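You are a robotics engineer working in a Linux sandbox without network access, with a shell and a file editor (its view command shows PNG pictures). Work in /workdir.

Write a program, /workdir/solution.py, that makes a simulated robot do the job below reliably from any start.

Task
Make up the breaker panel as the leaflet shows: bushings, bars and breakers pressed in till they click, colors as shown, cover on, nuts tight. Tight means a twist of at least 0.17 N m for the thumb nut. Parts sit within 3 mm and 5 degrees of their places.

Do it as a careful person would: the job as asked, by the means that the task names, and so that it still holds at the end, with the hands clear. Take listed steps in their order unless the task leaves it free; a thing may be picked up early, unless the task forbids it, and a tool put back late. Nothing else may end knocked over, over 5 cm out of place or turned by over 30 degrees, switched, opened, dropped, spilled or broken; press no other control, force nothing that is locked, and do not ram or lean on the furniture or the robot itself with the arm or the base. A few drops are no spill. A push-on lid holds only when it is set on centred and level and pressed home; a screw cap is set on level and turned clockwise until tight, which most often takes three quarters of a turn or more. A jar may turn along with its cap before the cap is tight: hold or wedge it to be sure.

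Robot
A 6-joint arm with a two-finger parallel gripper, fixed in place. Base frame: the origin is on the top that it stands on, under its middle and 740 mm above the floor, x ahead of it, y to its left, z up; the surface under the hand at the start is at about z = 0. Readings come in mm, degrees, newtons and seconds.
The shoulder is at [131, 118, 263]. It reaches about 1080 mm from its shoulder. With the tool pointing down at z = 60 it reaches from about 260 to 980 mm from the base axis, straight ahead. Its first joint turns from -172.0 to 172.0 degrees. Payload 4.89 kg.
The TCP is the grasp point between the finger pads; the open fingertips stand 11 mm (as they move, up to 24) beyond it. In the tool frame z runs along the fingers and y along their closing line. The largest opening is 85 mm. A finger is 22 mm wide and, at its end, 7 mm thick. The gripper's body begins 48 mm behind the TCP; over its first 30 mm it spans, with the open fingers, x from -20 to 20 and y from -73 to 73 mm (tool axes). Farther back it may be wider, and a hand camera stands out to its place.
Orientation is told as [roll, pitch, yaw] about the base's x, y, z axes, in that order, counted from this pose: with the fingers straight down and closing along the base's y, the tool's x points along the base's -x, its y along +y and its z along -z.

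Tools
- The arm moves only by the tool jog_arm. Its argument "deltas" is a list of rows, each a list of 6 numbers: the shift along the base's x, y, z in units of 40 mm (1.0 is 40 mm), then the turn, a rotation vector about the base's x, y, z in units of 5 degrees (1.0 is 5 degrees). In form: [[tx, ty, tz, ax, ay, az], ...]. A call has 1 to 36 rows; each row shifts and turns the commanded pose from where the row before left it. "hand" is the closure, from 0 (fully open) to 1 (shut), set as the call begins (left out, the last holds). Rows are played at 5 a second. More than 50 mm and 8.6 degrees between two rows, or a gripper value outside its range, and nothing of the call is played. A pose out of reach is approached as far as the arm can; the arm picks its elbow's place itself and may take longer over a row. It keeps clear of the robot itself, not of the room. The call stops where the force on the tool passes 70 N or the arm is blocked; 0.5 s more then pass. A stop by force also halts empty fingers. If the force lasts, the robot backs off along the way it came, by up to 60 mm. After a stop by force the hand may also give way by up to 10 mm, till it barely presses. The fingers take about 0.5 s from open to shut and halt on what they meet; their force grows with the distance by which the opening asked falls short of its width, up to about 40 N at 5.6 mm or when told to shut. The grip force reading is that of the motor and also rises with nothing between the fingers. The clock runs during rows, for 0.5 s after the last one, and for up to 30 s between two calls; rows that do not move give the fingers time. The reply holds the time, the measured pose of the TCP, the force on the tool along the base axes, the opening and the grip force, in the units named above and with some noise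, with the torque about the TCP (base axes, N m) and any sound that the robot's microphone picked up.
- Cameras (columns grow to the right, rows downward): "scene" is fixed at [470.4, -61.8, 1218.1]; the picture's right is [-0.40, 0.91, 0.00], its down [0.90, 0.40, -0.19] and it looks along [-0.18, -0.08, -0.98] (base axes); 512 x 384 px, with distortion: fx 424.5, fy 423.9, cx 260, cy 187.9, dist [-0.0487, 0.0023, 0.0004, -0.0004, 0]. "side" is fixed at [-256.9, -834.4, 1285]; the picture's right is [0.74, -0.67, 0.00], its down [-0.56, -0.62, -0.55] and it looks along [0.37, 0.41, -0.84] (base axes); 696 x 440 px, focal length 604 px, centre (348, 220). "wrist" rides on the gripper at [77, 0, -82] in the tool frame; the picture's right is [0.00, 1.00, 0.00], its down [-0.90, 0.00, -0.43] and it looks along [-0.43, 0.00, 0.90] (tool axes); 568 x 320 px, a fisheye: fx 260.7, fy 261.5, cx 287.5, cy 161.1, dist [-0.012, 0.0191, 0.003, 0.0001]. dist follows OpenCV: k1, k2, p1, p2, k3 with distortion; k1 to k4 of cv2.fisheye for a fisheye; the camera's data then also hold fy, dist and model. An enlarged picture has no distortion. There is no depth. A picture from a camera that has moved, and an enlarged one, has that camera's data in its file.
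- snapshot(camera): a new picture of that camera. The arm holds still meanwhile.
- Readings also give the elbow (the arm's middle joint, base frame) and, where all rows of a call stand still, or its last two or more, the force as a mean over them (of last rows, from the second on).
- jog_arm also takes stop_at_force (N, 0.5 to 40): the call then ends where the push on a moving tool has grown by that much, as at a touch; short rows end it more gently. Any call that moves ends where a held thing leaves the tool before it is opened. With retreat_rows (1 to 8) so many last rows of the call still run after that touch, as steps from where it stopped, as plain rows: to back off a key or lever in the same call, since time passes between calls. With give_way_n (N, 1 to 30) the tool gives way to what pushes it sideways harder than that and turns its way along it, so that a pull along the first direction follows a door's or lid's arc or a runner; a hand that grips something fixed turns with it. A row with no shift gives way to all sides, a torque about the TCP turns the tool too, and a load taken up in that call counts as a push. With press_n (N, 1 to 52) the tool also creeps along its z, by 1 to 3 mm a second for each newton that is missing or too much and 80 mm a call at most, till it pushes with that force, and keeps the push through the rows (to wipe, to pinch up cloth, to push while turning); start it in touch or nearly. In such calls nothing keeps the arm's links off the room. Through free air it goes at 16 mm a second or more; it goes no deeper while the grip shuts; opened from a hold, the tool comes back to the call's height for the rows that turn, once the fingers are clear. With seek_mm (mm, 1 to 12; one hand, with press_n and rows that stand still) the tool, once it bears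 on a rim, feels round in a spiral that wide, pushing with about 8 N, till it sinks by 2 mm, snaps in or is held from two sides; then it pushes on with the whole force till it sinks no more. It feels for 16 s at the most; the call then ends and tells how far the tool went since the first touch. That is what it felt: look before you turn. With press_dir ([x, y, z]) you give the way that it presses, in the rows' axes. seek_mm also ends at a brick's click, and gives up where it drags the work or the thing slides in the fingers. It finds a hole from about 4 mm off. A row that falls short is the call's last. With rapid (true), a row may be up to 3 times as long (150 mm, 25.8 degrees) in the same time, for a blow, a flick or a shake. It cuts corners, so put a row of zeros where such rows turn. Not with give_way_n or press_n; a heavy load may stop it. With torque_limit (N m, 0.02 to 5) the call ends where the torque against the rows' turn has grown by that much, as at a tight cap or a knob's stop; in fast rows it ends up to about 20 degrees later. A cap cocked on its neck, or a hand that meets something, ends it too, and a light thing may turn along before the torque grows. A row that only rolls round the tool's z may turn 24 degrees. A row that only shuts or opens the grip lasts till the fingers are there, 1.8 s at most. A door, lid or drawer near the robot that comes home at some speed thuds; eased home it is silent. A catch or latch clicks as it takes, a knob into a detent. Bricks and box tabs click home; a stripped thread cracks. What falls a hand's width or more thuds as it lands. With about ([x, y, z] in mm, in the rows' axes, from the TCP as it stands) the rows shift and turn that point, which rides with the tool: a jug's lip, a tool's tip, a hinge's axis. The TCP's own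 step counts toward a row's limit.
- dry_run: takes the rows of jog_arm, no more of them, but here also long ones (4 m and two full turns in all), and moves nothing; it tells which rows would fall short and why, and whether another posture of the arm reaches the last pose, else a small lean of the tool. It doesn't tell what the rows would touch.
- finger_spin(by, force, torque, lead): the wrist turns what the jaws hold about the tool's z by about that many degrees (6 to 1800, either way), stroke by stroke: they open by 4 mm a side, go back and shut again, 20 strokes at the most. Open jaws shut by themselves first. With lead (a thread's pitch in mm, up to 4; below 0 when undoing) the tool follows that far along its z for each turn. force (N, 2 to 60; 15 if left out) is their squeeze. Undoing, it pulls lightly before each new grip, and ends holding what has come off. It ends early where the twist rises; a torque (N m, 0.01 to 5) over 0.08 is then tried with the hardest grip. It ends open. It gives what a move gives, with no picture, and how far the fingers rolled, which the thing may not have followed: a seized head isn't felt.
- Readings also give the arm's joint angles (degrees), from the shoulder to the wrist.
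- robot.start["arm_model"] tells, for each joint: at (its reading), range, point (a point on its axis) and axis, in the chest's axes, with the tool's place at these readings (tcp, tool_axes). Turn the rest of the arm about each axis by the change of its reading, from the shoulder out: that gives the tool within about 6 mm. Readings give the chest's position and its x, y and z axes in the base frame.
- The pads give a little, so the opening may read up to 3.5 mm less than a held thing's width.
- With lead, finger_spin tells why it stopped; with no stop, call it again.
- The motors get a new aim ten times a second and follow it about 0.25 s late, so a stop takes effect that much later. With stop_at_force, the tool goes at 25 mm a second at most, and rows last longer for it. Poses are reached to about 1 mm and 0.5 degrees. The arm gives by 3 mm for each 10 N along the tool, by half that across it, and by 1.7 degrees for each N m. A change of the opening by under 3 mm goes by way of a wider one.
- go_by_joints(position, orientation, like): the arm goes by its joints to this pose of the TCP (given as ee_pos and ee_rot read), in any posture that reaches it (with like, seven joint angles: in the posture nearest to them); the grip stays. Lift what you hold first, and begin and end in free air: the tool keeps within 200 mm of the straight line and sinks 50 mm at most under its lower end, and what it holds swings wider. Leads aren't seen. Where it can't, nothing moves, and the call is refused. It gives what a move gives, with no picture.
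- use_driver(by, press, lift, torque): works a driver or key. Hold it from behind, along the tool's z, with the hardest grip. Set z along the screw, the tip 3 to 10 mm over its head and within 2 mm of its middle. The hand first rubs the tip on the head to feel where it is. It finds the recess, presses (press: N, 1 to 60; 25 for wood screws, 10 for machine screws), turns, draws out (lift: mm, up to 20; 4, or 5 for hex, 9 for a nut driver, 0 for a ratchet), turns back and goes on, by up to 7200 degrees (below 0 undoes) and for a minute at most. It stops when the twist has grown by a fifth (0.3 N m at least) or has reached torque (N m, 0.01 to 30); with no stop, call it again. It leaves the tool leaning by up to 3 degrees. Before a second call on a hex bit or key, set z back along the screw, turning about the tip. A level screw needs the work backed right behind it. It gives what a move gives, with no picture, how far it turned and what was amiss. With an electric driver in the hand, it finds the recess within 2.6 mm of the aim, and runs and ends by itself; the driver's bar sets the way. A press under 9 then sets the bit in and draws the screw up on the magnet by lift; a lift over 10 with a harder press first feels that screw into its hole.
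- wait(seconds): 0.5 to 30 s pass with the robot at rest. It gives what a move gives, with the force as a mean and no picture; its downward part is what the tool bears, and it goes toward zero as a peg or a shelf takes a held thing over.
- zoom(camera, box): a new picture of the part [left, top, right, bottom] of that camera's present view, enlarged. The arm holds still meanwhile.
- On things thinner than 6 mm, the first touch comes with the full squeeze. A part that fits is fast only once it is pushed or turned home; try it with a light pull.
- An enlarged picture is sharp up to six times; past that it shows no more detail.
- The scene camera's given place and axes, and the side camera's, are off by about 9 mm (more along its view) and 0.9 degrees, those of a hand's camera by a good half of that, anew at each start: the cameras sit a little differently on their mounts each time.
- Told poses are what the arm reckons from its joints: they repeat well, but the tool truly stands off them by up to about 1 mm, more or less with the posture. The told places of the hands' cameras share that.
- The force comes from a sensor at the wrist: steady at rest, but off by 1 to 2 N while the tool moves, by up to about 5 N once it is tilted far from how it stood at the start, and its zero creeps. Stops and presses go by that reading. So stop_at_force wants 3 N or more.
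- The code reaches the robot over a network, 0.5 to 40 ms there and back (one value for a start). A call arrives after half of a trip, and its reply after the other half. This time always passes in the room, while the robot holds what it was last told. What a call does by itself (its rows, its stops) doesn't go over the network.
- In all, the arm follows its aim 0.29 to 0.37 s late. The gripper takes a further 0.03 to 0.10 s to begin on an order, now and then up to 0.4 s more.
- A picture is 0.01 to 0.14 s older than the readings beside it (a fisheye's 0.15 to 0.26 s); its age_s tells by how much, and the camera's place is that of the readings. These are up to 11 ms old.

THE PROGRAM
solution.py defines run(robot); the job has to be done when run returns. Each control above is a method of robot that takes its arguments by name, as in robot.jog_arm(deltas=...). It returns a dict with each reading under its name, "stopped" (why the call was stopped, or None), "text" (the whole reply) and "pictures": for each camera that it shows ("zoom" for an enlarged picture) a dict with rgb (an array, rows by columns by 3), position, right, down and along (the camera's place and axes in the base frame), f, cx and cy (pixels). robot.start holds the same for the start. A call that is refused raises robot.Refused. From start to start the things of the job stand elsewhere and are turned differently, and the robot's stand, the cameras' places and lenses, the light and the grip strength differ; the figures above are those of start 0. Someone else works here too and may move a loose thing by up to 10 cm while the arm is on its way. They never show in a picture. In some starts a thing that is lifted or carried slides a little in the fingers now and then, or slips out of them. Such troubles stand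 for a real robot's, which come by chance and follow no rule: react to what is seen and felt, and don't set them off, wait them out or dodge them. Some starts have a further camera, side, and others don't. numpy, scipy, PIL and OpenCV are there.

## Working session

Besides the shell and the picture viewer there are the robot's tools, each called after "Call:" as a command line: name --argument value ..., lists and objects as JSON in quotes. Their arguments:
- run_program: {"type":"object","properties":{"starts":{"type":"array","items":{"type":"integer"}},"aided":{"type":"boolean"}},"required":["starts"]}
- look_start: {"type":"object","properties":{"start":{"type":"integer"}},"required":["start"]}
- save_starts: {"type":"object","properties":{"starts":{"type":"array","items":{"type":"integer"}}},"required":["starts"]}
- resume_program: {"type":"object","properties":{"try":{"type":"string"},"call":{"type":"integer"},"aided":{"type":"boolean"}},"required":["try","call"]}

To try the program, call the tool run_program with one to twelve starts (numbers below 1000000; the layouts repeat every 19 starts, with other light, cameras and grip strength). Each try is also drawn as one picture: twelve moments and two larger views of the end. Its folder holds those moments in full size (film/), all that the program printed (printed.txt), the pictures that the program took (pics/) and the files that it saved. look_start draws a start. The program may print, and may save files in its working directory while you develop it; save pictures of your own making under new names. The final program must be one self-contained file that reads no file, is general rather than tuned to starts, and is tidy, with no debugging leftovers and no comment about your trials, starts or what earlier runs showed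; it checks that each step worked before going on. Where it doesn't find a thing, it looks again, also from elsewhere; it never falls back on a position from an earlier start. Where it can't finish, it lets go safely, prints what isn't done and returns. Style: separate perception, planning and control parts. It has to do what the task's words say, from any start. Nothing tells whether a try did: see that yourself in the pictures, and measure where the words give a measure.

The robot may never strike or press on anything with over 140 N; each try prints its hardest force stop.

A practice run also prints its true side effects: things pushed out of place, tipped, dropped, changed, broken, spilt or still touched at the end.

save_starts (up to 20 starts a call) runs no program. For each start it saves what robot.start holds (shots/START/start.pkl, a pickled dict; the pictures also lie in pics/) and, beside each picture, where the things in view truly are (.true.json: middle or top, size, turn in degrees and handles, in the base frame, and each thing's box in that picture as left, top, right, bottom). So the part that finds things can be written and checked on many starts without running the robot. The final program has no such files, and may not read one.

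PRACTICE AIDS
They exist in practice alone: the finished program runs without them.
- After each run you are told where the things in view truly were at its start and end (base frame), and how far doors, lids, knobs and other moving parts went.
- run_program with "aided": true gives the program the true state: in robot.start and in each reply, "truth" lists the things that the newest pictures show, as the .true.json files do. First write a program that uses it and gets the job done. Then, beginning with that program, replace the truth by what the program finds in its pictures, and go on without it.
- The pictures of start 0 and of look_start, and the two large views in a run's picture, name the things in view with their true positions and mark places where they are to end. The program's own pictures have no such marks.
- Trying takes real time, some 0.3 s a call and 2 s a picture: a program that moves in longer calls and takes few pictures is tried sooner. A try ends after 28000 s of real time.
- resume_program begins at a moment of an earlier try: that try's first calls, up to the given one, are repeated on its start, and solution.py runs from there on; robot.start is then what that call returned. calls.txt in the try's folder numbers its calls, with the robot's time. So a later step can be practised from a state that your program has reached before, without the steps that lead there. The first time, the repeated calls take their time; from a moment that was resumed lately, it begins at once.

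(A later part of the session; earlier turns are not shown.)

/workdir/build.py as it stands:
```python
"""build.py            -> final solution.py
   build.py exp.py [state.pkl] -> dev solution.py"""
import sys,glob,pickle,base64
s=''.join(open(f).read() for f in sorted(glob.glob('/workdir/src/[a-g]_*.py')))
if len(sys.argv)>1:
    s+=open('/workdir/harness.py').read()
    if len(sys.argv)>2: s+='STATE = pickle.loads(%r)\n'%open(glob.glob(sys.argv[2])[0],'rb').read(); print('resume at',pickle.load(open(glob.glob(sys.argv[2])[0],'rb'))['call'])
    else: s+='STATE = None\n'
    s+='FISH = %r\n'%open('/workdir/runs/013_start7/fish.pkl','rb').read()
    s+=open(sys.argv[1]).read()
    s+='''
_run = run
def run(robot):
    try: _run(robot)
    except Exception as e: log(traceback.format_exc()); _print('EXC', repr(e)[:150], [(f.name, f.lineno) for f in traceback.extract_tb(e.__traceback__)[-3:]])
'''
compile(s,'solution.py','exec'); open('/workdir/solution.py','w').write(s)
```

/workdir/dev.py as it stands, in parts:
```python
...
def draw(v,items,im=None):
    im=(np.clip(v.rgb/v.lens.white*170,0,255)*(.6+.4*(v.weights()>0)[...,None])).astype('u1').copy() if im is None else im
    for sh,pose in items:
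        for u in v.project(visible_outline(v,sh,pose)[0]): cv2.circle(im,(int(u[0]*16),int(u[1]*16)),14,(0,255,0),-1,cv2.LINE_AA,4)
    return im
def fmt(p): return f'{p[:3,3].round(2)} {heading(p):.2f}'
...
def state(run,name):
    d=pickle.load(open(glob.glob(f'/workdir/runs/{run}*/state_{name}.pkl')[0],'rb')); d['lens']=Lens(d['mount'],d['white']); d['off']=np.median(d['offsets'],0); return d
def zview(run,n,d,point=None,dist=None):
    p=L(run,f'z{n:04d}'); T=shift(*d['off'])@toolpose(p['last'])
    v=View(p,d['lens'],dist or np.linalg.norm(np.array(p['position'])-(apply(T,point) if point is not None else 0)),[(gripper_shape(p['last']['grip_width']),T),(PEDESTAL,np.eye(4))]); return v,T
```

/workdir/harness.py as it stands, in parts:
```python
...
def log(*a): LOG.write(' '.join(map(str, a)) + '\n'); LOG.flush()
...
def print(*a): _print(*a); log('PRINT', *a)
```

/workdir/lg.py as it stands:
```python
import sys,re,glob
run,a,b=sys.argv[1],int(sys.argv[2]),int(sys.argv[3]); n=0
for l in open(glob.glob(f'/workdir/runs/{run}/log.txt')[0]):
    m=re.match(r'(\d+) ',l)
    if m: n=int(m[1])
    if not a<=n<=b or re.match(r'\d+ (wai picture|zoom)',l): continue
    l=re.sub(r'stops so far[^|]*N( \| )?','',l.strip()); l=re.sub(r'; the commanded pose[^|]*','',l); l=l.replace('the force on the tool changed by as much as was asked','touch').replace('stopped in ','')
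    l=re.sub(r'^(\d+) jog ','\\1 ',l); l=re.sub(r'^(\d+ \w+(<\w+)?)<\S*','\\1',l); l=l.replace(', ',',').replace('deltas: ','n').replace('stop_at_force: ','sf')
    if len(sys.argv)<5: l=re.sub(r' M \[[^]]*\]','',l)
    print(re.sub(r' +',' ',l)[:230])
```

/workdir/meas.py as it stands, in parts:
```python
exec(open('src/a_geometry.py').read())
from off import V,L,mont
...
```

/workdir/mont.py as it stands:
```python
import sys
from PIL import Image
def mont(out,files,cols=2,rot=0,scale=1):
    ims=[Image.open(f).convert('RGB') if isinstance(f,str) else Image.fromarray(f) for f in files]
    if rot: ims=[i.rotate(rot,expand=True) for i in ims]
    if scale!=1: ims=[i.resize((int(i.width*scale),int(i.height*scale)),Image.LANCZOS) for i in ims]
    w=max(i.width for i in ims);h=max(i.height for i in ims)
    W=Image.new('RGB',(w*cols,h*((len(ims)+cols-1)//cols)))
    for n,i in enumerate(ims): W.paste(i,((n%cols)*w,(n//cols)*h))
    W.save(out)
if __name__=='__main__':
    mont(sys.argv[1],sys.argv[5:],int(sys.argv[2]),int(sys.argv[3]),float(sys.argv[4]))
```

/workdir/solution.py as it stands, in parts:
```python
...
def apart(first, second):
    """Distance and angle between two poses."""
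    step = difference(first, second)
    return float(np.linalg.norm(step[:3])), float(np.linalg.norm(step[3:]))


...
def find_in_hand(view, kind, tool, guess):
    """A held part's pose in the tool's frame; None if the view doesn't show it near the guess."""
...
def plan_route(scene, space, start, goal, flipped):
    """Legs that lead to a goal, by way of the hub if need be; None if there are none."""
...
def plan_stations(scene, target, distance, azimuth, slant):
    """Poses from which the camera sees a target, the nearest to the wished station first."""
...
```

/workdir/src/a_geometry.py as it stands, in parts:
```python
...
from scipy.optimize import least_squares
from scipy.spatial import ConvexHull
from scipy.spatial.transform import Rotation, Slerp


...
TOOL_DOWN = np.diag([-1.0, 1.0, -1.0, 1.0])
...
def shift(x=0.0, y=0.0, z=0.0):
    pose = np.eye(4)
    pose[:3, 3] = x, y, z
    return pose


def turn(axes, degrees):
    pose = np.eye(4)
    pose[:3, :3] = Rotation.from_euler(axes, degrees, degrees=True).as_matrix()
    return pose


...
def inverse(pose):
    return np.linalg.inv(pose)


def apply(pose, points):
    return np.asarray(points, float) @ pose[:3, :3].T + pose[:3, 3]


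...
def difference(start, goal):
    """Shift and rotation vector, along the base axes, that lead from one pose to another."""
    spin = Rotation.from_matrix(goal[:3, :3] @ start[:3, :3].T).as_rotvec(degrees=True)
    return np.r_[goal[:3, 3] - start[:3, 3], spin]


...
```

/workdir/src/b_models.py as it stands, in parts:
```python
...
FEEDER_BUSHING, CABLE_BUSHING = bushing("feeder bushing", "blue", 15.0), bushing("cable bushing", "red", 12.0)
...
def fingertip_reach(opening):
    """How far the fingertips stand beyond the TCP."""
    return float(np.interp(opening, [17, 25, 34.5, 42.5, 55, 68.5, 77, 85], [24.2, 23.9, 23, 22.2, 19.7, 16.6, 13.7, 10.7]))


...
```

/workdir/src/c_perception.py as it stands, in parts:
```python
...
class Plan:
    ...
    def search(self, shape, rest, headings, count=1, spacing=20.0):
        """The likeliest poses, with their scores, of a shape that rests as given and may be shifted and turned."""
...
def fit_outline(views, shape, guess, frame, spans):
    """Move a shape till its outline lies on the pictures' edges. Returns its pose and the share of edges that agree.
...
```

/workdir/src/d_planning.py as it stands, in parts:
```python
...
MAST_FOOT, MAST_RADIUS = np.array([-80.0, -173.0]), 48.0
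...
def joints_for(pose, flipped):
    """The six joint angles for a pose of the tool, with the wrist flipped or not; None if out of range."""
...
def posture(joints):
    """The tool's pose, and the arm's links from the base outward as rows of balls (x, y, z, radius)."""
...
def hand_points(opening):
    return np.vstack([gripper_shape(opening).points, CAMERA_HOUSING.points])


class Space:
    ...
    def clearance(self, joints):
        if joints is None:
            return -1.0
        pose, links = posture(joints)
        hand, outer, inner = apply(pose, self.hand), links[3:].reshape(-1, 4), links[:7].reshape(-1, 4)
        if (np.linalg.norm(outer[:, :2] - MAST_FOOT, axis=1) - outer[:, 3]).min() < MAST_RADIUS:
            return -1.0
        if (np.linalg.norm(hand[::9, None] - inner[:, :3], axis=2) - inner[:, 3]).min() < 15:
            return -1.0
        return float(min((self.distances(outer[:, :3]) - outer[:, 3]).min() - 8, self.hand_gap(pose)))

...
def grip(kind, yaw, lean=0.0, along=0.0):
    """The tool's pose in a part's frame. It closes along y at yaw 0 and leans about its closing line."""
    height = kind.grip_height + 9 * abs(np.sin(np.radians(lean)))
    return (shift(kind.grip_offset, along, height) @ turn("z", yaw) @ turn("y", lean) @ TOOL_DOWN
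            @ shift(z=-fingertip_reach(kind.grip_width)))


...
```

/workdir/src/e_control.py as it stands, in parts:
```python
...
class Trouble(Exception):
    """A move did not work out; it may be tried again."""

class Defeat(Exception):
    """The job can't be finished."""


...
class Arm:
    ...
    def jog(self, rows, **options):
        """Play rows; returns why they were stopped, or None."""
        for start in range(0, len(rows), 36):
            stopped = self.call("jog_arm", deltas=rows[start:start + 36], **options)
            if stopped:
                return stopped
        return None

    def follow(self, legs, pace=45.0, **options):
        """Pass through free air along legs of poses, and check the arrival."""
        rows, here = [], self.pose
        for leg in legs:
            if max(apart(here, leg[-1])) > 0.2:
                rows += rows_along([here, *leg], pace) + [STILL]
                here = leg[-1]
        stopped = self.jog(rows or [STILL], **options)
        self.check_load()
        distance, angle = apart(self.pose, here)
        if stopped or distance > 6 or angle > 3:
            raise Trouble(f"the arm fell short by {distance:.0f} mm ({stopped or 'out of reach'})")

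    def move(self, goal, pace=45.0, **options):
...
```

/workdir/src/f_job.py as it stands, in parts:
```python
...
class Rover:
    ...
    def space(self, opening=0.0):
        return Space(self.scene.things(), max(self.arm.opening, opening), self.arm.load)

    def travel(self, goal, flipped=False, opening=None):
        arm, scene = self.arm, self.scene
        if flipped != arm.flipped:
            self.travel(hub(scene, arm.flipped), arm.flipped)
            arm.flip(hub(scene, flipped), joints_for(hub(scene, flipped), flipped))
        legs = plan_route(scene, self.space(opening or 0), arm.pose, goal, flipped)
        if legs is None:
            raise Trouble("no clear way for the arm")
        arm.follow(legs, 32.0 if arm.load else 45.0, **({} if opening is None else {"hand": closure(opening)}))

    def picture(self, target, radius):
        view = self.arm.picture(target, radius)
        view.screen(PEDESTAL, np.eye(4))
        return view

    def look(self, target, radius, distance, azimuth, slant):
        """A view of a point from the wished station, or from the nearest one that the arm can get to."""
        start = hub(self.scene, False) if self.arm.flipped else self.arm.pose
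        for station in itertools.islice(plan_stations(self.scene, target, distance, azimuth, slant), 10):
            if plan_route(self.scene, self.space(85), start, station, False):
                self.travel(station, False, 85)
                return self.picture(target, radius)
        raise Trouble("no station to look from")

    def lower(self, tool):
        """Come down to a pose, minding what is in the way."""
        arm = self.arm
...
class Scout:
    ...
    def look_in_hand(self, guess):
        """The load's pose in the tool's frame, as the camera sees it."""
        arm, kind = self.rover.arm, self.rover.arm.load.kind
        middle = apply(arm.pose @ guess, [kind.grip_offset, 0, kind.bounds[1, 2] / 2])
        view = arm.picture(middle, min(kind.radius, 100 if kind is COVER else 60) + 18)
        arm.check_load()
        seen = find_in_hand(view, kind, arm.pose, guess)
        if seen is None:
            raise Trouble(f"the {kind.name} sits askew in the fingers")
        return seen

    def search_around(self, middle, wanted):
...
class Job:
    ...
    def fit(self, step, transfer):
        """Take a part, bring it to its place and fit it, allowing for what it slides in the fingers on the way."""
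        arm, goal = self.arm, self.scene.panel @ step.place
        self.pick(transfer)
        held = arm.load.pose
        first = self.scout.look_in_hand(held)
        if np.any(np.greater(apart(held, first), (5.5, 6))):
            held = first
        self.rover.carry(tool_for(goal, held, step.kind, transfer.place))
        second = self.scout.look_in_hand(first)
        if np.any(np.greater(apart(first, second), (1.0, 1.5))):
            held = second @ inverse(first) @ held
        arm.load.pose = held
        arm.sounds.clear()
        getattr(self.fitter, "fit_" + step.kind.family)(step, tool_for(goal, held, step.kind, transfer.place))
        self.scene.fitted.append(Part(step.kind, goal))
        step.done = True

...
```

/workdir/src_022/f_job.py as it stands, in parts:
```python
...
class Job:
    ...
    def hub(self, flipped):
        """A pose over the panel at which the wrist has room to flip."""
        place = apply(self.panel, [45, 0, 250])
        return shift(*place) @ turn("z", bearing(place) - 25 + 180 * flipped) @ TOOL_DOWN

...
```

```bash
cd /workdir; cat e9.py dev.py; ls runs | tail -20; ls runs/024_start14 | head -50
```

```text
def short_search(self, wanted, lead):
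    want = [k for k in wanted]
    for k in range(2):
        if missing(self.scene, want): self.search_around(np.r_[lead[:2], 30], want); m = missing(self.scene, want); k or save(JOB, f'nat{JOB.arm.robot.n}', truth=JOB.arm.robot.last_truth, kind=m and m[0].name, at=lead)
        break
    for kind in missing(self.scene, want):
        st = next(s for s in JOB.steps if s.kind is kind and not s.done); st.done = True; print('skip', st)
    if CUR.done: raise Trouble('skipped')
Scout.account_for = short_search
def drop(job, step, over_panel, rng, n):
    arm, sc = job.arm, job.scene
    T = plan_fit(sc, step, [p for p in sc.loose if p.kind is step.kind])
    if T is None: return
    job.pick(T); goal = sc.panel @ step.place
    if over_panel:
        tool = tool_for(goal, arm.load.pose, step.kind, T.place)
        tool = shift(*rng.uniform(-1, 1, 2) * [25, 12], 0) @ tool if step.kind is not COVER else shift(6, -9, 0) @ tool
    else: tool = arm.pose
    job.rover.carry(tool); arm.load = None; step.done = True
    v = np.r_[rng.uniform(-1, 1, 2) * (0.25 if over_panel else 0.5), 0.2, rng.uniform(-.3, .3, 3)].tolist()
    arm.jog([v] * 3, hand=closure(arm.opening + 5)); at = apply(arm.pose, [0, 0, 20]); arm.rise(30); at[2] = 30; c0 = arm.robot.n; tr = {}
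    for around, slant in SEARCH_STATIONS:
        job.rover.look(at, SEARCH_REACH + 40, 340, bearing(at) + around, slant); tr.update({(t['name'], tuple(t['centre'])): t for t in arm.robot.last_truth})
    known = [p.middle for p in sc.loose + sc.fitted if p.kind is step.kind] + SEEN
    tr = [t for t in tr.values() if step.kind.name in t['name'] and all(np.hypot(*(np.array(m[:2]) - t['centre'][:2])) > 6 for m in known)]
    print('DROP', step.kind.name, 'panel' if over_panel else 'table', at[:2].round(), [(t['centre'], t['yaw'], t['tilt']) for t in tr[:1]]); c1 = arm.robot.n
    for t in tr[:1]:
        SEEN.append(t['centre'])
        for az, sl in ((-50, 22), (50, 22)): job.rover.look(np.array(t['centre']), step.kind.radius + 30, 230, bearing(t['centre']) + az, sl)
    save(job, f'drop{n}', truth=tr[:1], kind=step.kind.name, at=at, calls=(c0, c1, arm.robot.n))
SEEN = []
def run(robot):
    global JOB, CUR
    JOB = job = Job(Spy(robot)); job.prepare(); save(job, 'ready')
    seed = int(abs(job.arm.lens.mount[:3, 3]).sum() * 1000); rng = np.random.default_rng(seed)
    import re; idx = int(re.findall(r'start(\d+)', os.getcwd() + 'start%d' % seed)[0]) % 12
    k = [0, 0, 3, 5, 5, 6, 7, 8, 10, 12, 16, 17][idx]; print('k', k, os.getcwd())
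    for i, CUR in enumerate(job.steps[:k]):
        log('STEP', i)
        if not CUR.done: job.complete(CUR)
        save(job, f's{i}')
    rest = [s for s in job.steps if not s.done]
    plan = [(s, True) for s in (rest[:6:2] if k < 16 else rest[:1]) if s.kind is not COVER or k == 16]
    others = [s for s in rest if all(s is not p[0] for p in plan)]
    w = np.array([{'bar': 4, 'nut': 2, 'cover': .5}.get(s.kind.family, 1.) for s in others])
    plan += [(others[i], k == 17) for i in rng.choice(len(others), min(4, len(others)), False, w / w.sum())]
    for n, (step, over) in enumerate(plan):
        try: drop(job, step, over, rng, n)
        except Trouble as t: print('T', t); step.done = True; job.recover()
import glob,pickle,time,sys
for f in sorted(glob.glob('/workdir/src/[a-g]_*.py')): exec(compile(open(f).read(),f,'exec'))
from mont import mont
from off import L
np.set_printoptions(suppress=True,linewidth=170,precision=2)
def toolpose(r): return shift(*r['ee_pos'])@turn('xyz',r['ee_rot'])@TOOL_DOWN
def view(run,name,lens,dist):
    p=L(run,name); return View(p,lens,dist,[(gripper_shape(p['last']['grip_width']),toolpose(p['last'])),(PEDESTAL,np.eye(4))])
def draw(v,items,im=None):
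    im=(np.clip(v.rgb/v.lens.white*170,0,255)*(.6+.4*(v.weights()>0)[...,None])).astype('u1').copy() if im is None else im
    for sh,pose in items:
        for u in v.project(visible_outline(v,sh,pose)[0]): cv2.circle(im,(int(u[0]*16),int(u[1]*16)),14,(0,255,0),-1,cv2.LINE_AA,4)
    return im
def fmt(p): return f'{p[:3,3].round(2)} {heading(p):.2f}'
ALLK = {k.name: k for k in [COVER, NUT, FEEDER_BUSHING, CABLE_BUSHING, NEUTRAL_BAR, GROUND_BAR, *BREAKERS.values()]}
def state(run,name):
    d=pickle.load(open(glob.glob(f'/workdir/runs/{run}*/state_{name}.pkl')[0],'rb')); d['lens']=Lens(d['mount'],d['white']); d['off']=np.median(d['offsets'],0); return d
def zview(run,n,d,point=None,dist=None):
    p=L(run,f'z{n:04d}'); T=shift(*d['off'])@toolpose(p['last'])
    v=View(p,d['lens'],dist or np.linalg.norm(np.array(p['position'])-(apply(T,point) if point is not None else 0)),[(gripper_shape(p['last']['grip_width']),T),(PEDESTAL,np.eye(4))]); return v,T
015_start7
016_start7
017_start7
018_start7
019_start7
020_start7
021_start7
022_start0
022_start1
022_start10
022_start11
022_start12
022_start2
022_start3
022_start4
022_start5
022_start6
022_start8
022_start9
024_start14
calls.txt
film
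film.png
fish.pkl
log.txt
pics
printed.txt
solution.py
state_drop0.pkl
state_drop2.pkl
state_drop3.pkl
state_drop4.pkl
state_drop5.pkl
state_drop6.pkl
state_nat104.pkl
state_nat126.pkl
state_ready.pkl
state_s0.pkl
state_s1.pkl
state_s2.pkl
z0004.pkl
z0007.pkl
z0010.pkl
z0013.pkl
z0016.pkl
z0019.pkl
z0022.pkl
z0025.pkl
z0028.pkl
z0031.pkl
z0034.pkl
z0037.pkl
z0040.pkl
z0043.pkl
z0046.pkl
z0051.pkl
z0059.pkl
z0063.pkl
z0077.pkl
z0086.pkl
z0095.pkl
z0098.pkl
z0101.pkl
z0104.pkl
z0107.pkl
z0117.pkl
z0120.pkl
z0123.pkl
z0126.pkl
z0129.pkl
```

```bash
cd /workdir; python lg.py 024_start14 72 92; echo ....; python lg.py 024_start14 255 280; cat runs/024_start14/printed.txt | head -30
```

```text
72 touch<let_go {n21,sf12} t137 [360.3,-81.1,130.7] [-0.1,21.9,-143.4] F [-0.1,-1.0,-0.7] w 37.1
SAVED s0 at call 72 real 179
STEP 1
73 travel<travel {n17} t143 [338.9,-190.2,252.3] [0.1,0.1,121.0] F [0.5,0.5,-0.4] w 37.1
74 go_ flip<travel<pick<fit<advance {} t147 [338.8,-189.5,251.5] [0.3,0.0,-59.1] F [0.4,1.0,-1.1] w 37.1
75 travel<pick {n15,hand: 0.51} t151 [446.6,-5.9,128.6] [-0.4,0.2,29.8] F [0.1,-0.3,-0.4] w 42.2
INSPECT cable bushing [447.4 -5.7 12.5] up [0. 0. 1.] h 0 s 0.63 0.1s
78 move<lower {n2} t153 [446.6,-6.1,128.7] [0.1,-0.2,30.3] F [-0.3,-0.7,-0.8] w 42.2
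79 touch {n24,sf7} t158 [446.6,-6.4,39.1] [-0.2,0.1,29.9] F [0.5,0.5,0.1] w 42.2
80 settle<lower {n1} t159 [446.6,-6.4,39.2] [-0.2,0.1,29.9] F [0.3,0.5,0.0] w 42.2
81 settle<lower {n1} t160 [446.6,-6.4,39.2] [-0.2,0.1,29.9] F [0.5,0.1,-0.3] w 42.2
82 settle<lower {n1} t161 [445.4,-6.4,38.1] [0.2,-0.2,29.9] F [0.5,0.3,-0.3] w 42.2
83 settle<lower {n1} t162 [446.4,-5.6,39.1] [0.2,-0.2,29.9] F [0.0,0.0,-0.1] w 42.2
84 set_opening<grasp {n2,hand: 1.0} t163 [446.3,-5.6,39.1] [0.2,-0.2,29.9] F [-0.23,0.26,-0.17] w 23.5
FIND_IN_HAND ('cable bushing',None) 0.2s
PRINT cable bushing in hole 2: the cable bushing sits askew in the fingers
87 touch<carry {n9,sf30} t167 [446.4,-5.5,69.2] [0.2,-0.2,29.9] F [0.7,-0.1,-0.9] w 23.5
88 travel<carry {n15} t171 [448.9,274.6,146.7] [0.1,0.3,35.5] F [0.1,0.1,-0.7] w 23.5
89 touch<set_down {n25,sf6} t176 [449.1,275.1,53.3] [0.4,-0.1,35.0] F [0.4,0.1,0.0] w 23.5
90 touch<set_down {n24,sf4} t180 [449.5,275.3,39.3] [0.4,-0.1,35.0] F [-0.2,0.4,0.0] w 23.5 row 15: touch
91 set_opening<let_go {n2,hand: 0.56} t181 [449.1,275.2,39.1] [0.1,-0.5,35.0] F [0.02,0.14,-0.56] w 37.1
92 touch<let_go {n24,sf12} t187 [448.9,274.9,128.6] [0.1,-0.5,35.0] F [0.0,0.5,-0.7] w 37.1
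....
255 drop {n3,hand: 0.42} t491 [307.2,-64.2,211.0] [0.2,0.1,-93.0] F [0.1,0.4,-0.3] w 49.6
256 move<rise {n2} t492 [306.9,-64.7,241.1] [0.2,0.2,-93.5] F [0.1,-0.1,-0.8] w 49.6
257 travel<travel {n23} t497 [339.2,-190.8,251.3] [0.1,0.2,120.8] F [-0.1,0.8,-0.6] w 49.6
258 go_ flip<travel<look<drop {} t502 [339.1,-190.4,251.3] [0.2,0.0,-59.3] F [-0.3,0.8,-1.0] w 49.6
259 travel<look {n10,hand: 0.01} t505 [328.6,-69.0,265.4] [-0.4,22.3,-14.2] F [-0.2,1.3,-1.5] w 84.3
262 travel<look {n13,hand: 0.01} t509 [300.0,13.5,251.7] [0.1,-2.4,-84.4] F [0.3,-0.6,0.2] w 84.3
265 travel<look {n22,hand: 0.01} t516 [262.5,-128.9,252.3] [0.2,-2.8,55.5] F [0.0,0.1,-0.5] w 84.3
268 travel<look {n15,hand: 0.01} t520 [416.3,-92.2,237.5] [0.1,45.3,-14.3] F [-1.8,2.2,-1.1] w 84.3
PRINT DROP main breaker panel [308. -64.] [([285.0,-88.0,73.0],-92.0,17)]
271 travel<look {n12,hand: 0.01} t525 [279.6,-75.5,199.9] [-0.2,3.7,-71.2] F [-0.4,0.5,-0.9] w 84.3
274 travel<look {n17,hand: 0.01} t530 [272.3,-94.3,200.7] [0.2,3.3,28.5] F [-0.3,0.4,-0.4] w 84.3
SAVED drop2 at call 276 real 654
277 travel<pick {n22,hand: 0.27} t536 [279.7,-425.1,168.0] [-0.1,0.2,-105.8] F [0.1,1.0,-0.5] w 62.6
INSPECT yellow breaker [ 281.5 -424. 38.9] up [0. 0. 1.] h -16 s 0.88 0.3s
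280 move<lower {n2} t539 [280.7,-424.4,168.1] [0.0,-0.3,-105.8] F [-0.7,0.1,-0.5] w 62.6
k 3 /workdir/runs/024_start14
cable bushing in hole 2: the cable bushing sits askew in the fingers
cable bushing in hole 2: the fingers missed the cable bushing
DROP cable bushing panel [ 398. -266.] [([385.0, -247.0, 32.0], -162.0, 0)]
DROP neutral bar panel [ 233. -138.] [([241.0, -129.0, 35.0], -88.0, 144)]
T the arm fell short by 43 mm (out of reach)
DROP main breaker panel [308. -64.] [([285.0, -88.0, 73.0], -92.0, 17)]
DROP yellow breaker table [ 261. -461.] [([300.0, -400.0, 19.0], -99.0, 80)]
DROP blue breaker table [ 326. -582.] [([305.0, -634.0, 37.0], -90.0, 0)]
DROP cable bushing table [414. 285.] [([498.0, 217.0, 11.0], 155.0, 180)]
DROP red breaker table [ 347. -638.] [([396.0, -669.0, 37.0], -113.0, 0)]
```

```bash
cd /workdir; cat mont.py off.py t7.py; cat > t.py <<'E'
from dev import *
d=state('024_start14','s0')
ims=[]
for n in (59,63,86):
    v,T=zview('024_start14',n,d,[0,0,10])
    ims.append(draw(v,[]))
    print(n,v.rgb.shape,v.pixels_per_mm,fmt(T))
mont(ims,'v/a.png',3)
E
python t.py
```

```text
import sys
from PIL import Image
def mont(out,files,cols=2,rot=0,scale=1):
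    ims=[Image.open(f).convert('RGB') if isinstance(f,str) else Image.fromarray(f) for f in files]
    if rot: ims=[i.rotate(rot,expand=True) for i in ims]
    if scale!=1: ims=[i.resize((int(i.width*scale),int(i.height*scale)),Image.LANCZOS) for i in ims]
    w=max(i.width for i in ims);h=max(i.height for i in ims)
    W=Image.new('RGB',(w*cols,h*((len(ims)+cols-1)//cols)))
    for n,i in enumerate(ims): W.paste(i,((n%cols)*w,(n//cols)*h))
    W.save(out)
if __name__=='__main__':
    mont(sys.argv[1],sys.argv[5:],int(sys.argv[2]),int(sys.argv[3]),float(sys.argv[4]))
import pickle, numpy as np, cv2, glob
from mont import mont
def L(run,name):
    f=glob.glob(f'/workdir/runs/{run}*/{name}.pkl')[0]
    d=pickle.load(open(f,'rb')); p=list(d['pictures'].values())[0]; p['last']=d.get('last'); return p
from scipy.spatial.transform import Rotation as Rot
from scipy.optimize import least_squares
class V:
    def __init__(s,p,cal=np.zeros(6)):
        s.p=p; s.rgb=p['rgb']; s.f,s.cx,s.cy=p['f'],p['cx'],p['cy']
        R=np.array([p['right'],p['down'],p['along']]); u,_,vt=np.linalg.svd(R); s.R0=u@vt; s.t0=np.array(p['position'],float); s.set(cal)
    def set(s,cal):
        s.R=Rot.from_rotvec(np.radians(cal[3:6])).as_matrix()@s.R0; s.t=s.t0+s.R0.T@cal[:3]; return s
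    def proj(s,P):
        q=(np.asarray(P,float)-s.t)@s.R.T
        return q[...,:2]/q[...,2:]*s.f+[s.cx-.5,s.cy-.5]
    def ray(s,uv):
        uv=np.asarray(uv,float); d=np.concatenate([(uv-[s.cx-.5,s.cy-.5])/s.f,np.ones(uv.shape[:-1]+(1,))],-1)@s.R
        return d/np.linalg.norm(d,axis=-1,keepdims=True)
    def onz(s,uv,z):
        d=s.ray(uv); return s.t+d*((z-s.t[2])/d[...,2:])
    def ortho(s,c,half,z,res=4,yaw=0):
        """picture as seen from the robot: up=+x, left=+y"""
        n0,n1=int(2*half[0]*res),int(2*half[1]*res)
        a=half[0]-(np.arange(n0)+.5)/res; b=half[1]-(np.arange(n1)+.5)/res
        A,B=np.meshgrid(a,b,indexing='ij'); cs,sn=np.cos(np.radians(yaw)),np.sin(np.radians(yaw))
        P=np.stack([c[0]+cs*A-sn*B,c[1]+sn*A+cs*B,np.full(A.shape,z*1.)],-1)
        uv=s.proj(P).astype('f4'); return cv2.remap(s.rgb,uv[...,0],uv[...,1],cv2.INTER_CUBIC)
def tri(views,uvs):
    A=np.zeros((3,3));b=np.zeros(3)
    for v,u in zip(views,uvs):
        d=v.ray(u);M=np.eye(3)-np.outer(d,d);A+=M;b+=M@v.t
    P=np.linalg.solve(A,b); return P,[float(np.linalg.norm(v.proj(P)-u).round(1)) for v,u in zip(views,uvs)]
def grid(o,c,half,res,step=10):
    o=o.copy()
    for x in np.arange(np.ceil((c[0]-half[0])/step)*step,c[0]+half[0],step):
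        i=int(round((c[0]+half[0]-x)*res-.5)); o[i:i+1]=o[i:i+1]*.6+np.array([0,100,0]); cv2.putText(o,f'{x:.0f}',(0,i),0,.4,(255,255,0),1)
    for y in np.arange(np.ceil((c[1]-half[1])/step)*step,c[1]+half[1],step):
        j=int(round((c[1]+half[1]-y)*res-.5)); o[:,j:j+1]=o[:,j:j+1]*.6+np.array([0,100,0]); cv2.putText(o,f'{y:.0f}',(j,10),0,.4,(255,255,0),1)
    return o
def sweep(vs,c,half,zs,res=3):
    out=[]
    for z in zs:
        G=[]
        for v in vs:
            g=cv2.cvtColor(v.ortho(c,half,z,res),cv2.COLOR_RGB2GRAY).astype('f4'); g=np.log(g+10); g=cv2.GaussianBlur(g,(0,0),1)-cv2.GaussianBlur(g,(0,0),3); G.append(g.ravel()/np.linalg.norm(g))
        G=np.array(G); out.append((np.linalg.norm(G.sum(0))**2-len(G))/(len(G)*(len(G)-1)))
    out=np.array(out); return float(zs[out.argmax()]),round(float(out.max()),2)
from dev import *
def mk(run,name):
    d=state(run+'/../'+run,name); sc=Scene(); sc.panel,sc.leaflet=d['panel'],d['leaflet']; steps=list_steps([ALLK[n] for n in d['order']])
    sc.loose=[Part(ALLK[n],p,s) for n,p,s in d['loose']]; sc.fitted=[Part(ALLK[n],p,s) for n,p,s in d['fitted']]
    r=state(run+'/../'+run,'ready'); sc.ground=ConvexHull(np.vstack([apply(p,ALLK[n].corners) for n,p,s in r['loose']]+[apply(sc.panel,PANEL.corners())])[:,:2]).equations
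    return sc,steps,d
if __name__=='__main__':
  for s in (0,2,3,4,5,6,8,10,12):
    sc,steps,d=mk(f'022_start{s}','ready'); o=[]; t=time.time()
    for st in steps:
        parts=[p for p in sc.loose if p.kind is st.kind]
        T=plan_fit(sc,st,parts)
        if T is None:
            o.append('X' if parts else '?')
            if parts: sc.loose.remove(parts[0])
        else: o.append('f' if T.flipped else '.'); sc.loose.remove(T.part)
        sc.fitted.append(Part(st.kind,sc.panel@st.place))
    print(s,''.join(o),round(time.time()-t,1))
59 (568, 568, 3) 8.587807131414959 [543.41 180.74  40.25] -45.00
63 (568, 568, 3) 8.706751820793592 [362.11 -80.56 148.15] 36.50
86 (568, 568, 3) 9.209703498818577 [447.41  -5.26  39.15] -150.10Traceback (most recent call last):
  File "/workdir/t.py", line 8, in <module>
    mont(ims,'v/a.png',3)
    ~~~~^^^^^^^^^^^^^^^^^
  File "/workdir/mont.py", line 4, in mont
    ims=[Image.open(f).convert('RGB') if isinstance(f,str) else Image.fromarray(f) for f in files]
         ~~~~~~~~~~^^^
    fp = builtins.open(filename, "rb")
IsADirectoryError: [Errno 21] Is a directory: 'v'
```

```bash
cd /workdir; cat > t.py <<'E'
from dev import *
d=state('024_start14','s0')
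ims=[]
v,T=zview('024_start14',86,d,[0,0,10])
k=CABLE_BUSHING
held=inverse(grip(k,0,0))
pads=T@shift(z=fingertip_reach(k.grip_width)-4)
ims.append(draw(v,[]))
ims.append(draw(v,[(k.shape,T@held)]))
for spans in ((3, 0.9, 3, 0.9, 6, 0), (9, 0.9, 9, 0.9, 24, 0)):
    pose,a=fit_outline([v],k.shape,T@held,pads,spans); print(a,difference(T@held,pose))
    ims.append(draw(v,[(k.shape,pose)]))
v,T=zview('024_start14',77,d,[0,0,100])
ims.append(draw(v,[]))
ims.append(draw(v,[(k.shape,shift(447.4,-5.7,d['panel'][2,3]))]))
mont('v/a.png',ims,3)
E
python t.py; grep -n "fell short" -B6 runs/024_start14/log.txt | cut -c1-330
```

```text
0.2524230182170868 [-1.57 -0.25 -0.09 -1.33  2.44  0.01]
0.23145993053913116 [  2.25   1.35   3.24  11.61 -20.18  -0.08]
268-234 zoom picture<picture<look<drop [155, 27, 420, 293]
269-PRINT DROP neutral bar panel [ 233. -138.] [([241.0, -129.0, 35.0], -88.0, 144)]
270-235 jog travel<look<drop {deltas: 14, hand: 0.01} t452 [244.5, -116.5, 161.9] [0.0, 3.7, -105.7] F [-0.1, 0.2, -0.4] M [-0.01, -0.03, 0.0] w 84.3 
271-236 wai picture<picture<look<drop {seconds: 0.5} t453 [244.5, -116.5, 161.9] [0.0, 3.7, -105.7] F [-0.07, 0.68, -0.27] M [-0.1, -0.02, 0.0] w 84.3 
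272-237 zoom picture<picture<look<drop [193, 68, 379, 254]
273-238 jog travel<look<drop {deltas: 21, hand: 0.01} t455 [240.6, -118.2, 201.2] [0.2, 3.1, -88.0] F [0.3, 0.4, -0.7] M [-0.01, 0.03, -0.02] w 84.3 out of reach, approached as far as the arm can: row 6 (row 6: the arm would meet the robot's body; short by 1.0 mm and 6.0 degrees)
274:PRINT T the arm fell short by 43 mm (out of reach)
```

View /workdir/v/a.png

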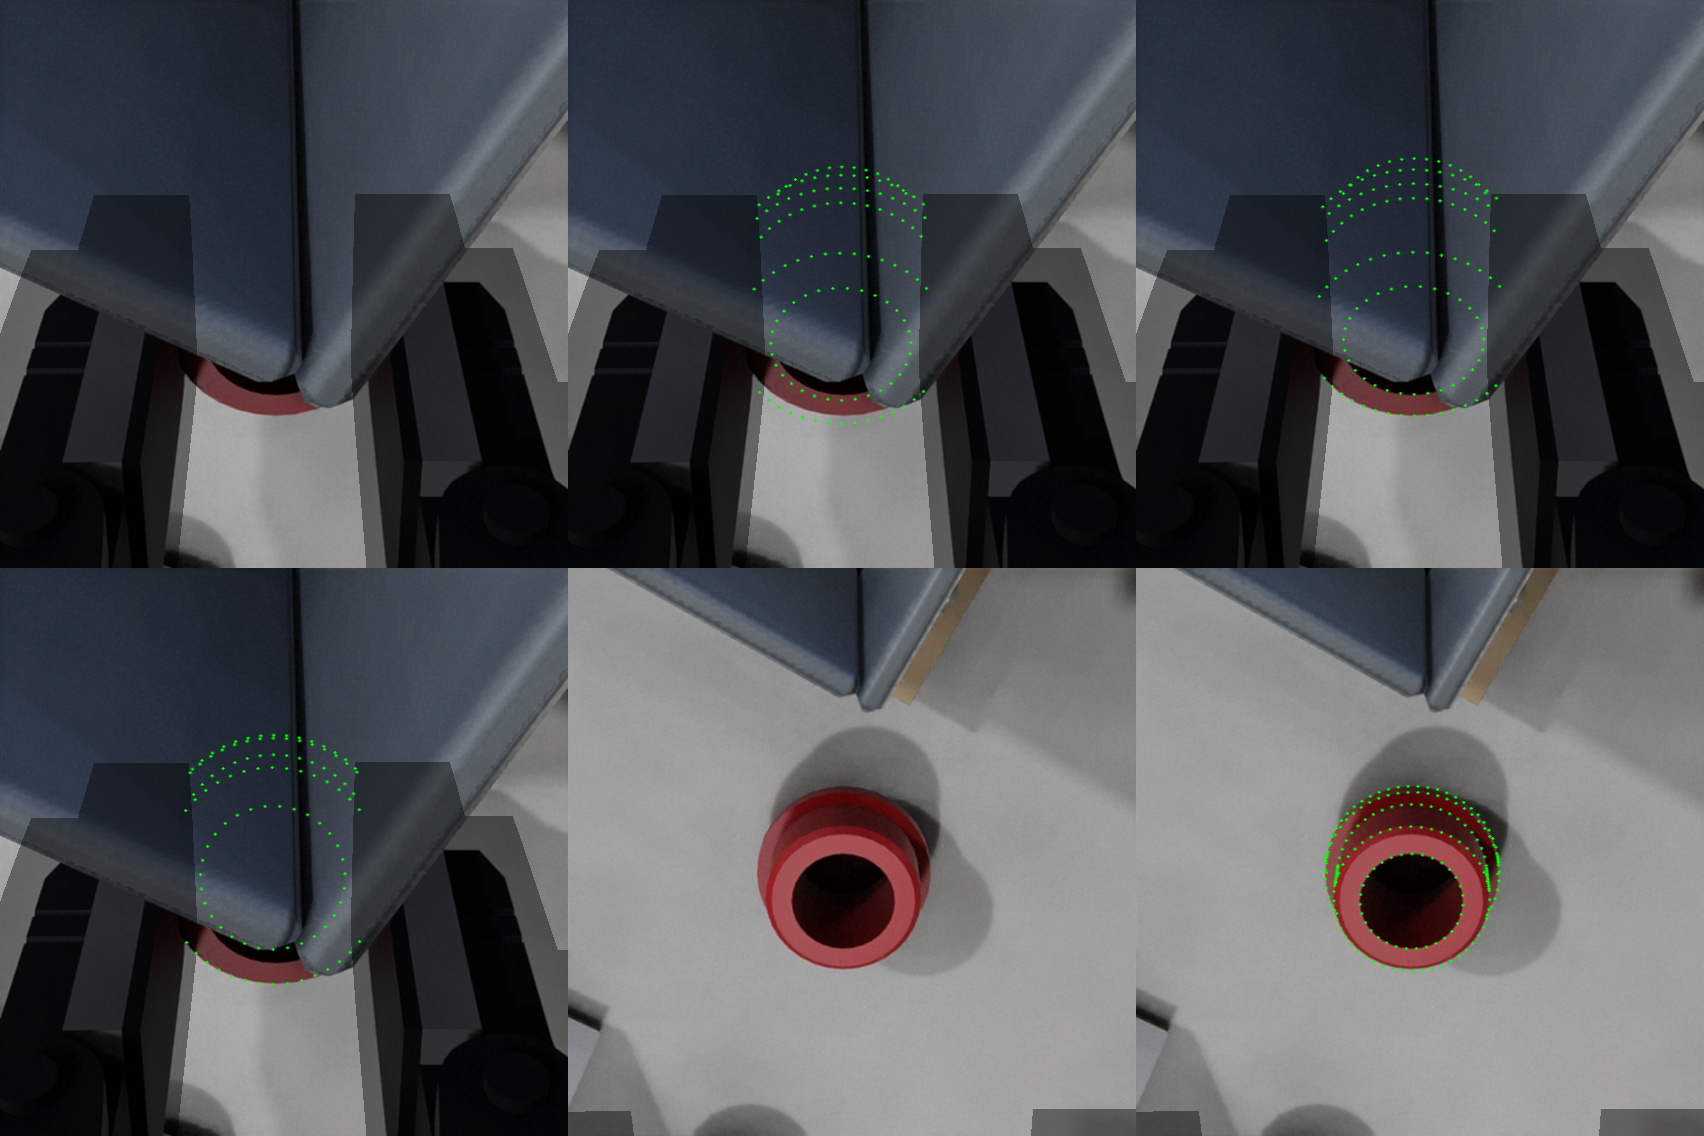

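```bash
cd /workdir; python - <<'E'
import re
p='src/f_job.py'; s=open(p).read()
s=s.replace('''        start = hub(self.scene, False) if self.arm.flipped else self.arm.pose
        for station in itertools.islice(plan_stations(self.scene, target, distance, azimuth, slant), 10):
            if plan_route(self.scene, self.space(85), start, station, False):
                self.travel(station, False, 85)
                return self.picture(target, radius)
        raise Trouble("no station to look from")
''','''        for station in itertools.islice(plan_stations(self.scene, target, distance, azimuth, slant), 10):
            try:
                self.travel(station, False, 85)
            except Unreachable:
                continue
            return self.picture(target, radius)
        raise Trouble("no station to look from")
''')
s=s.replace('raise Trouble("no clear way for the arm")','raise Unreachable("no clear way for the arm")')
s=s.replace('''as the camera sees it."""''','''as the camera sees it; None if it isn't seen near the guess."""''')
s=s.replace('''        seen = find_in_hand(view, kind, arm.pose, guess)
        if seen is None:
            raise Trouble(f"the {kind.name} sits askew in the fingers")
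        return seen
''','''        return find_in_hand(view, kind, arm.pose, guess)
''')
s=s.replace('''        first = self.scout.look_in_hand(held)
        if np.any(np.greater(apart(held, first), (5.5, 6))):
            held = first
''','''        first, noticeable = self.scout.look_in_hand(held), (1.0, 1.5)
        if first is None:
            first, noticeable = held, (3.0, 3.0)
        elif np.any(np.greater(apart(held, first), (5.5, 6))):
            held = first
''')
s=s.replace('''        if np.any(np.greater(apart(first, second), (1.0, 1.5))):
''','''        if second is None:
            raise Trouble("it sits askew in the fingers")
        if np.any(np.greater(apart(first, second), noticeable)):
''')
open(p,'w').write(s)
p='src/e_control.py'; s=open(p).read()
s=s.replace('''class Defeat(''','''class Unreachable(Trouble):
    """The arm can't get to a pose."""


class Defeat(''')
s=s.replace('''        if stopped or distance > 6 or angle > 3:
            raise Trouble(f"the arm fell short by {distance:.0f} mm ({stopped or 'out of reach'})")
''','''        if stopped:
            raise Trouble(f"the arm was stopped: {stopped}")
        if distance > 6 or angle > 3:
            raise Unreachable(f"the arm fell short by {distance:.0f} mm and {angle:.0f} degrees")
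''')
open(p,'w').write(s)
s=open('e9.py').read()
s=s.replace("[0, 0, 3, 5, 5, 6, 7, 8, 10, 12, 16, 17]","[3, 5, 5, 5, 6, 7, 8, 9, 11, 13, 16, 17]")
open('e9.py','w').write(s)
E
python build.py e9.py; grep -c . solution.py; python - <<'E'
import ast;ast.parse(open('/workdir/solution.py').read())
E
sed -n 270,273p runs/024_start14/log.txt | cut -c1-700
```

```text
1616
235 jog travel<look<drop {deltas: 14, hand: 0.01} t452 [244.5, -116.5, 161.9] [0.0, 3.7, -105.7] F [-0.1, 0.2, -0.4] M [-0.01, -0.03, 0.0] w 84.3 
236 wai picture<picture<look<drop {seconds: 0.5} t453 [244.5, -116.5, 161.9] [0.0, 3.7, -105.7] F [-0.07, 0.68, -0.27] M [-0.1, -0.02, 0.0] w 84.3 
237 zoom picture<picture<look<drop [193, 68, 379, 254]
238 jog travel<look<drop {deltas: 21, hand: 0.01} t455 [240.6, -118.2, 201.2] [0.2, 3.1, -88.0] F [0.3, 0.4, -0.7] M [-0.01, 0.03, -0.02] w 84.3 out of reach, approached as far as the arm can: row 6 (row 6: the arm would meet the robot's body; short by 1.0 mm and 6.0 degrees)
```

```bash
cd /workdir; cat > t.py <<'E'
from dev import *
import re,collections
def links_gap(j):
    pose,links=posture(j); out={}
    for a in range(9):
        for b in range(a+2,9):
            A,B=links[a],links[b]
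            out[a,b]=(np.linalg.norm(A[:,None,:3]-B[:,:3],axis=2)-A[:,None,3]-B[:,3]).min()
    hand=apply(pose,hand_points(85))
    for a in range(7): out[a,'h']=(np.linalg.norm(hand[:,None]-links[a][:,:3],axis=2)-links[a][:,3]).min()
    o=links[3:].reshape(-1,4)
    out['mast']=(np.linalg.norm(o[:, :2] - MAST_FOOT, axis=1) - o[:, 3]).min()-MAST_RADIUS
    return out
for f in glob.glob('runs/02*/log.txt')+glob.glob('runs/01*/log.txt'):
    for l in open(f):
        if "robot's body" in l or 'itself' in l:
            m=re.search(r't\d+ (\[.*?\]) (\[.*?\])',l)
            if not m: continue
            P=shift(*eval(m[1]))@turn('xyz',eval(m[2]))@TOOL_DOWN
            for fl in (0,1):
                j=joints_for(P,fl)
                if j is not None: print(f[5:16],m[1],m[2],fl,j.round(),{k:round(v) for k,v in links_gap(j).items() if v<25}, l[l.find('(row'):][:80].strip())
E
python t.py | head -20; cat kin.py | head -40; grep -n "dry_run" e*.py | head
```

```text
024_start14 [240.6, -118.2, 201.2] [0.2, 3.1, -88.0] 0 [-73. -44. 152. 105.  89.  15.] {(0, 2): 12, (6, 8): 18, (1, 'h'): 7, (2, 'h'): 17} (row 6: the arm would meet the robot's body; short by 1.0 mm and 6.0 degrees)
024_start14 [240.6, -118.2, 201.2] [0.2, 3.1, -88.0] 1 [ -73.   -3.  133.  -53.  -89. -165.] {(0, 2): 12, (6, 8): 18, (1, 'h'): 7, (2, 'h'): 17} (row 6: the arm would meet the robot's body; short by 1.0 mm and 6.0 degrees)
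DOWN = np.diag([-1.0, 1.0, -1.0])
def rot(axis, degrees):
    return Rot.from_euler(axis, degrees, degrees=True).as_matrix()
def tool_turn(yaw, lean=0.0, roll=0.0):
    return rot('z', yaw) @ rot('y', lean) @ rot('x', roll) @ DOWN
def wrap(a): return (a + 180.0) % 360.0 - 180.0
BASE=np.array([60,0,263.])
def ik(p,R,flipped):
    w=p-242*R[:,2]-BASE
    r=np.hypot(w[0],w[1])
    if r<130: return None
    q1=np.degrees(np.arctan2(w[1],w[0])-np.arcsin(134/r))
    Z=rot('z',q1); wl=Z.T@w; Rl=Z.T@R; z=Rl[:,2]
    q5=np.degrees(np.arccos(z[1]))*(-1 if flipped else 1)
    s=-1 if flipped else 1
    phi=np.degrees(np.arctan2(s*z[0],s*z[2]))-90
    u=np.array([np.sin(np.radians(phi)),0,np.cos(np.radians(phi))])
    k=wl-100*u; d=np.hypot(k[0],k[2])
    c=(d*d-425**2-392**2)/(2*425*392)
    if abs(c)>1: return None
    q3=np.degrees(np.arccos(c))
    q2=np.degrees(np.arctan2(k[0],k[2])-np.arctan2(392*np.sin(np.radians(q3)),425+392*c))
    q4=(q2+q3+90-phi+76)%360-76
    q6=np.degrees(np.arctan2(u@Rl[:,1],-u@Rl[:,0]))
    return np.array([q1,q2,0,q3,q4,q5,q6])
```

```bash
cd /workdir; cat > t.py <<'E'
from dev import *
import re,collections
out=[]
for f in glob.glob('runs/02[24]*/log.txt'):
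    for l in open(f):
        m=re.search(r't\d+ (\[.*?\]) (\[.*?\]).* w ([\d.]+)',l)
        if not m or 'travel' not in l and 'touch' not in l: continue
        P=shift(*eval(m[1]))@turn('xyz',eval(m[2]))@TOOL_DOWN
        if np.hypot(*P[:2,3])>380: continue
        j=joints_for(P,0)
        if j is None or abs(j[5])>165: j=joints_for(P,1)
        if j is None: continue
        pose,links=posture(j); hand=apply(pose,hand_points(round(float(m[3])))); inner=links[:7].reshape(-1,4)
        D=np.linalg.norm(hand[:,None]-inner[:,:3],axis=2)-inner[:,3]
        out.append((round(D.min()),round(D[::9].min()),int(D.min(0).argmin()//6),m[1],m[2],l.split()[2][:20]))
for o in sorted(out)[:12]: print(o)
print(len(hand_points(85)))
E
python t.py
```

```text
(7, 25, 1, '[240.6, -118.2, 201.2]', '[0.2, 3.1, -88.0]', 'travel<look<drop')
(14, 41, 1, '[244.5, -116.5, 161.9]', '[0.0, 3.7, -105.7]', 'travel<look<drop')
(16, 36, 1, '[240.6, -118.0, 221.8]', '[0.2, 3.1, -88.1]', 'touch<let_go<free_ha')
(29, 45, 1, '[279.6, -75.5, 199.9]', '[-0.2, 3.7, -71.2]', 'travel<look<drop')
(31, 40, 1, '[225.1, -117.6, 143.6]', '[-0.3, -0.4, 90.0]', 'travel<bring<attempt')
(31, 41, 1, '[224.6, -117.6, 144.1]', '[0.0, 0.3, 89.8]', 'travel<bring<attempt')
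(32, 42, 1, '[224.7, -117.5, 144.0]', '[0.2, -0.2, 90.1]', 'travel<bring<attempt')
(32, 42, 1, '[225.2, -117.6, 143.6]', '[0.1, -0.2, 90.3]', 'travel<bring<attempt')
(33, 56, 1, '[278.6, -91.3, 171.2]', '[0.2, 0.4, -86.8]', 'travel<look<prepare')
(38, 62, 1, '[277.7, -93.9, 171.3]', '[-0.3, 0.4, -90.3]', 'travel<look<prepare')
(39, 63, 1, '[280.5, -91.2, 171.0]', '[0.2, 0.3, -90.0]', 'travel<look<prepare')
(40, 65, 1, '[281.4, -84.5, 171.6]', '[-0.1, 0.3, -90.0]', 'travel<look<prepare')
704
```

```bash
cd /workdir; python - <<'E'
p='src/d_planning.py'; s=open(p).read()
s=s.replace("if (np.linalg.norm(hand[::9, None] - inner[:, :3], axis=2) - inner[:, 3]).min() < 15:","if (cdist(hand, inner[:, :3]) - inner[:, 3]).min() < 18:")
open(p,'w').write(s)
p='src/a_geometry.py'; s=open(p).read()
s=s.replace("from scipy.spatial import ConvexHull\n","from scipy.spatial import ConvexHull\nfrom scipy.spatial.distance import cdist\n")
open(p,'w').write(s)
E
time python t7.py; python build.py e9.py
```

```text
0 f....f............. 9.3
2 f....f............. 8.9
3 f....f.f........... 8.9
4 f....f.f..........X 9.6
5 f....f.f......?.... 8.9
6 f....f.f........... 9.1
8 f....f............. 9.2
10 f....f........?...X 8.6
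12 f....f............. 8.7
real	1m22.085s
user	1m21.392s
sys	0m0.513s
```

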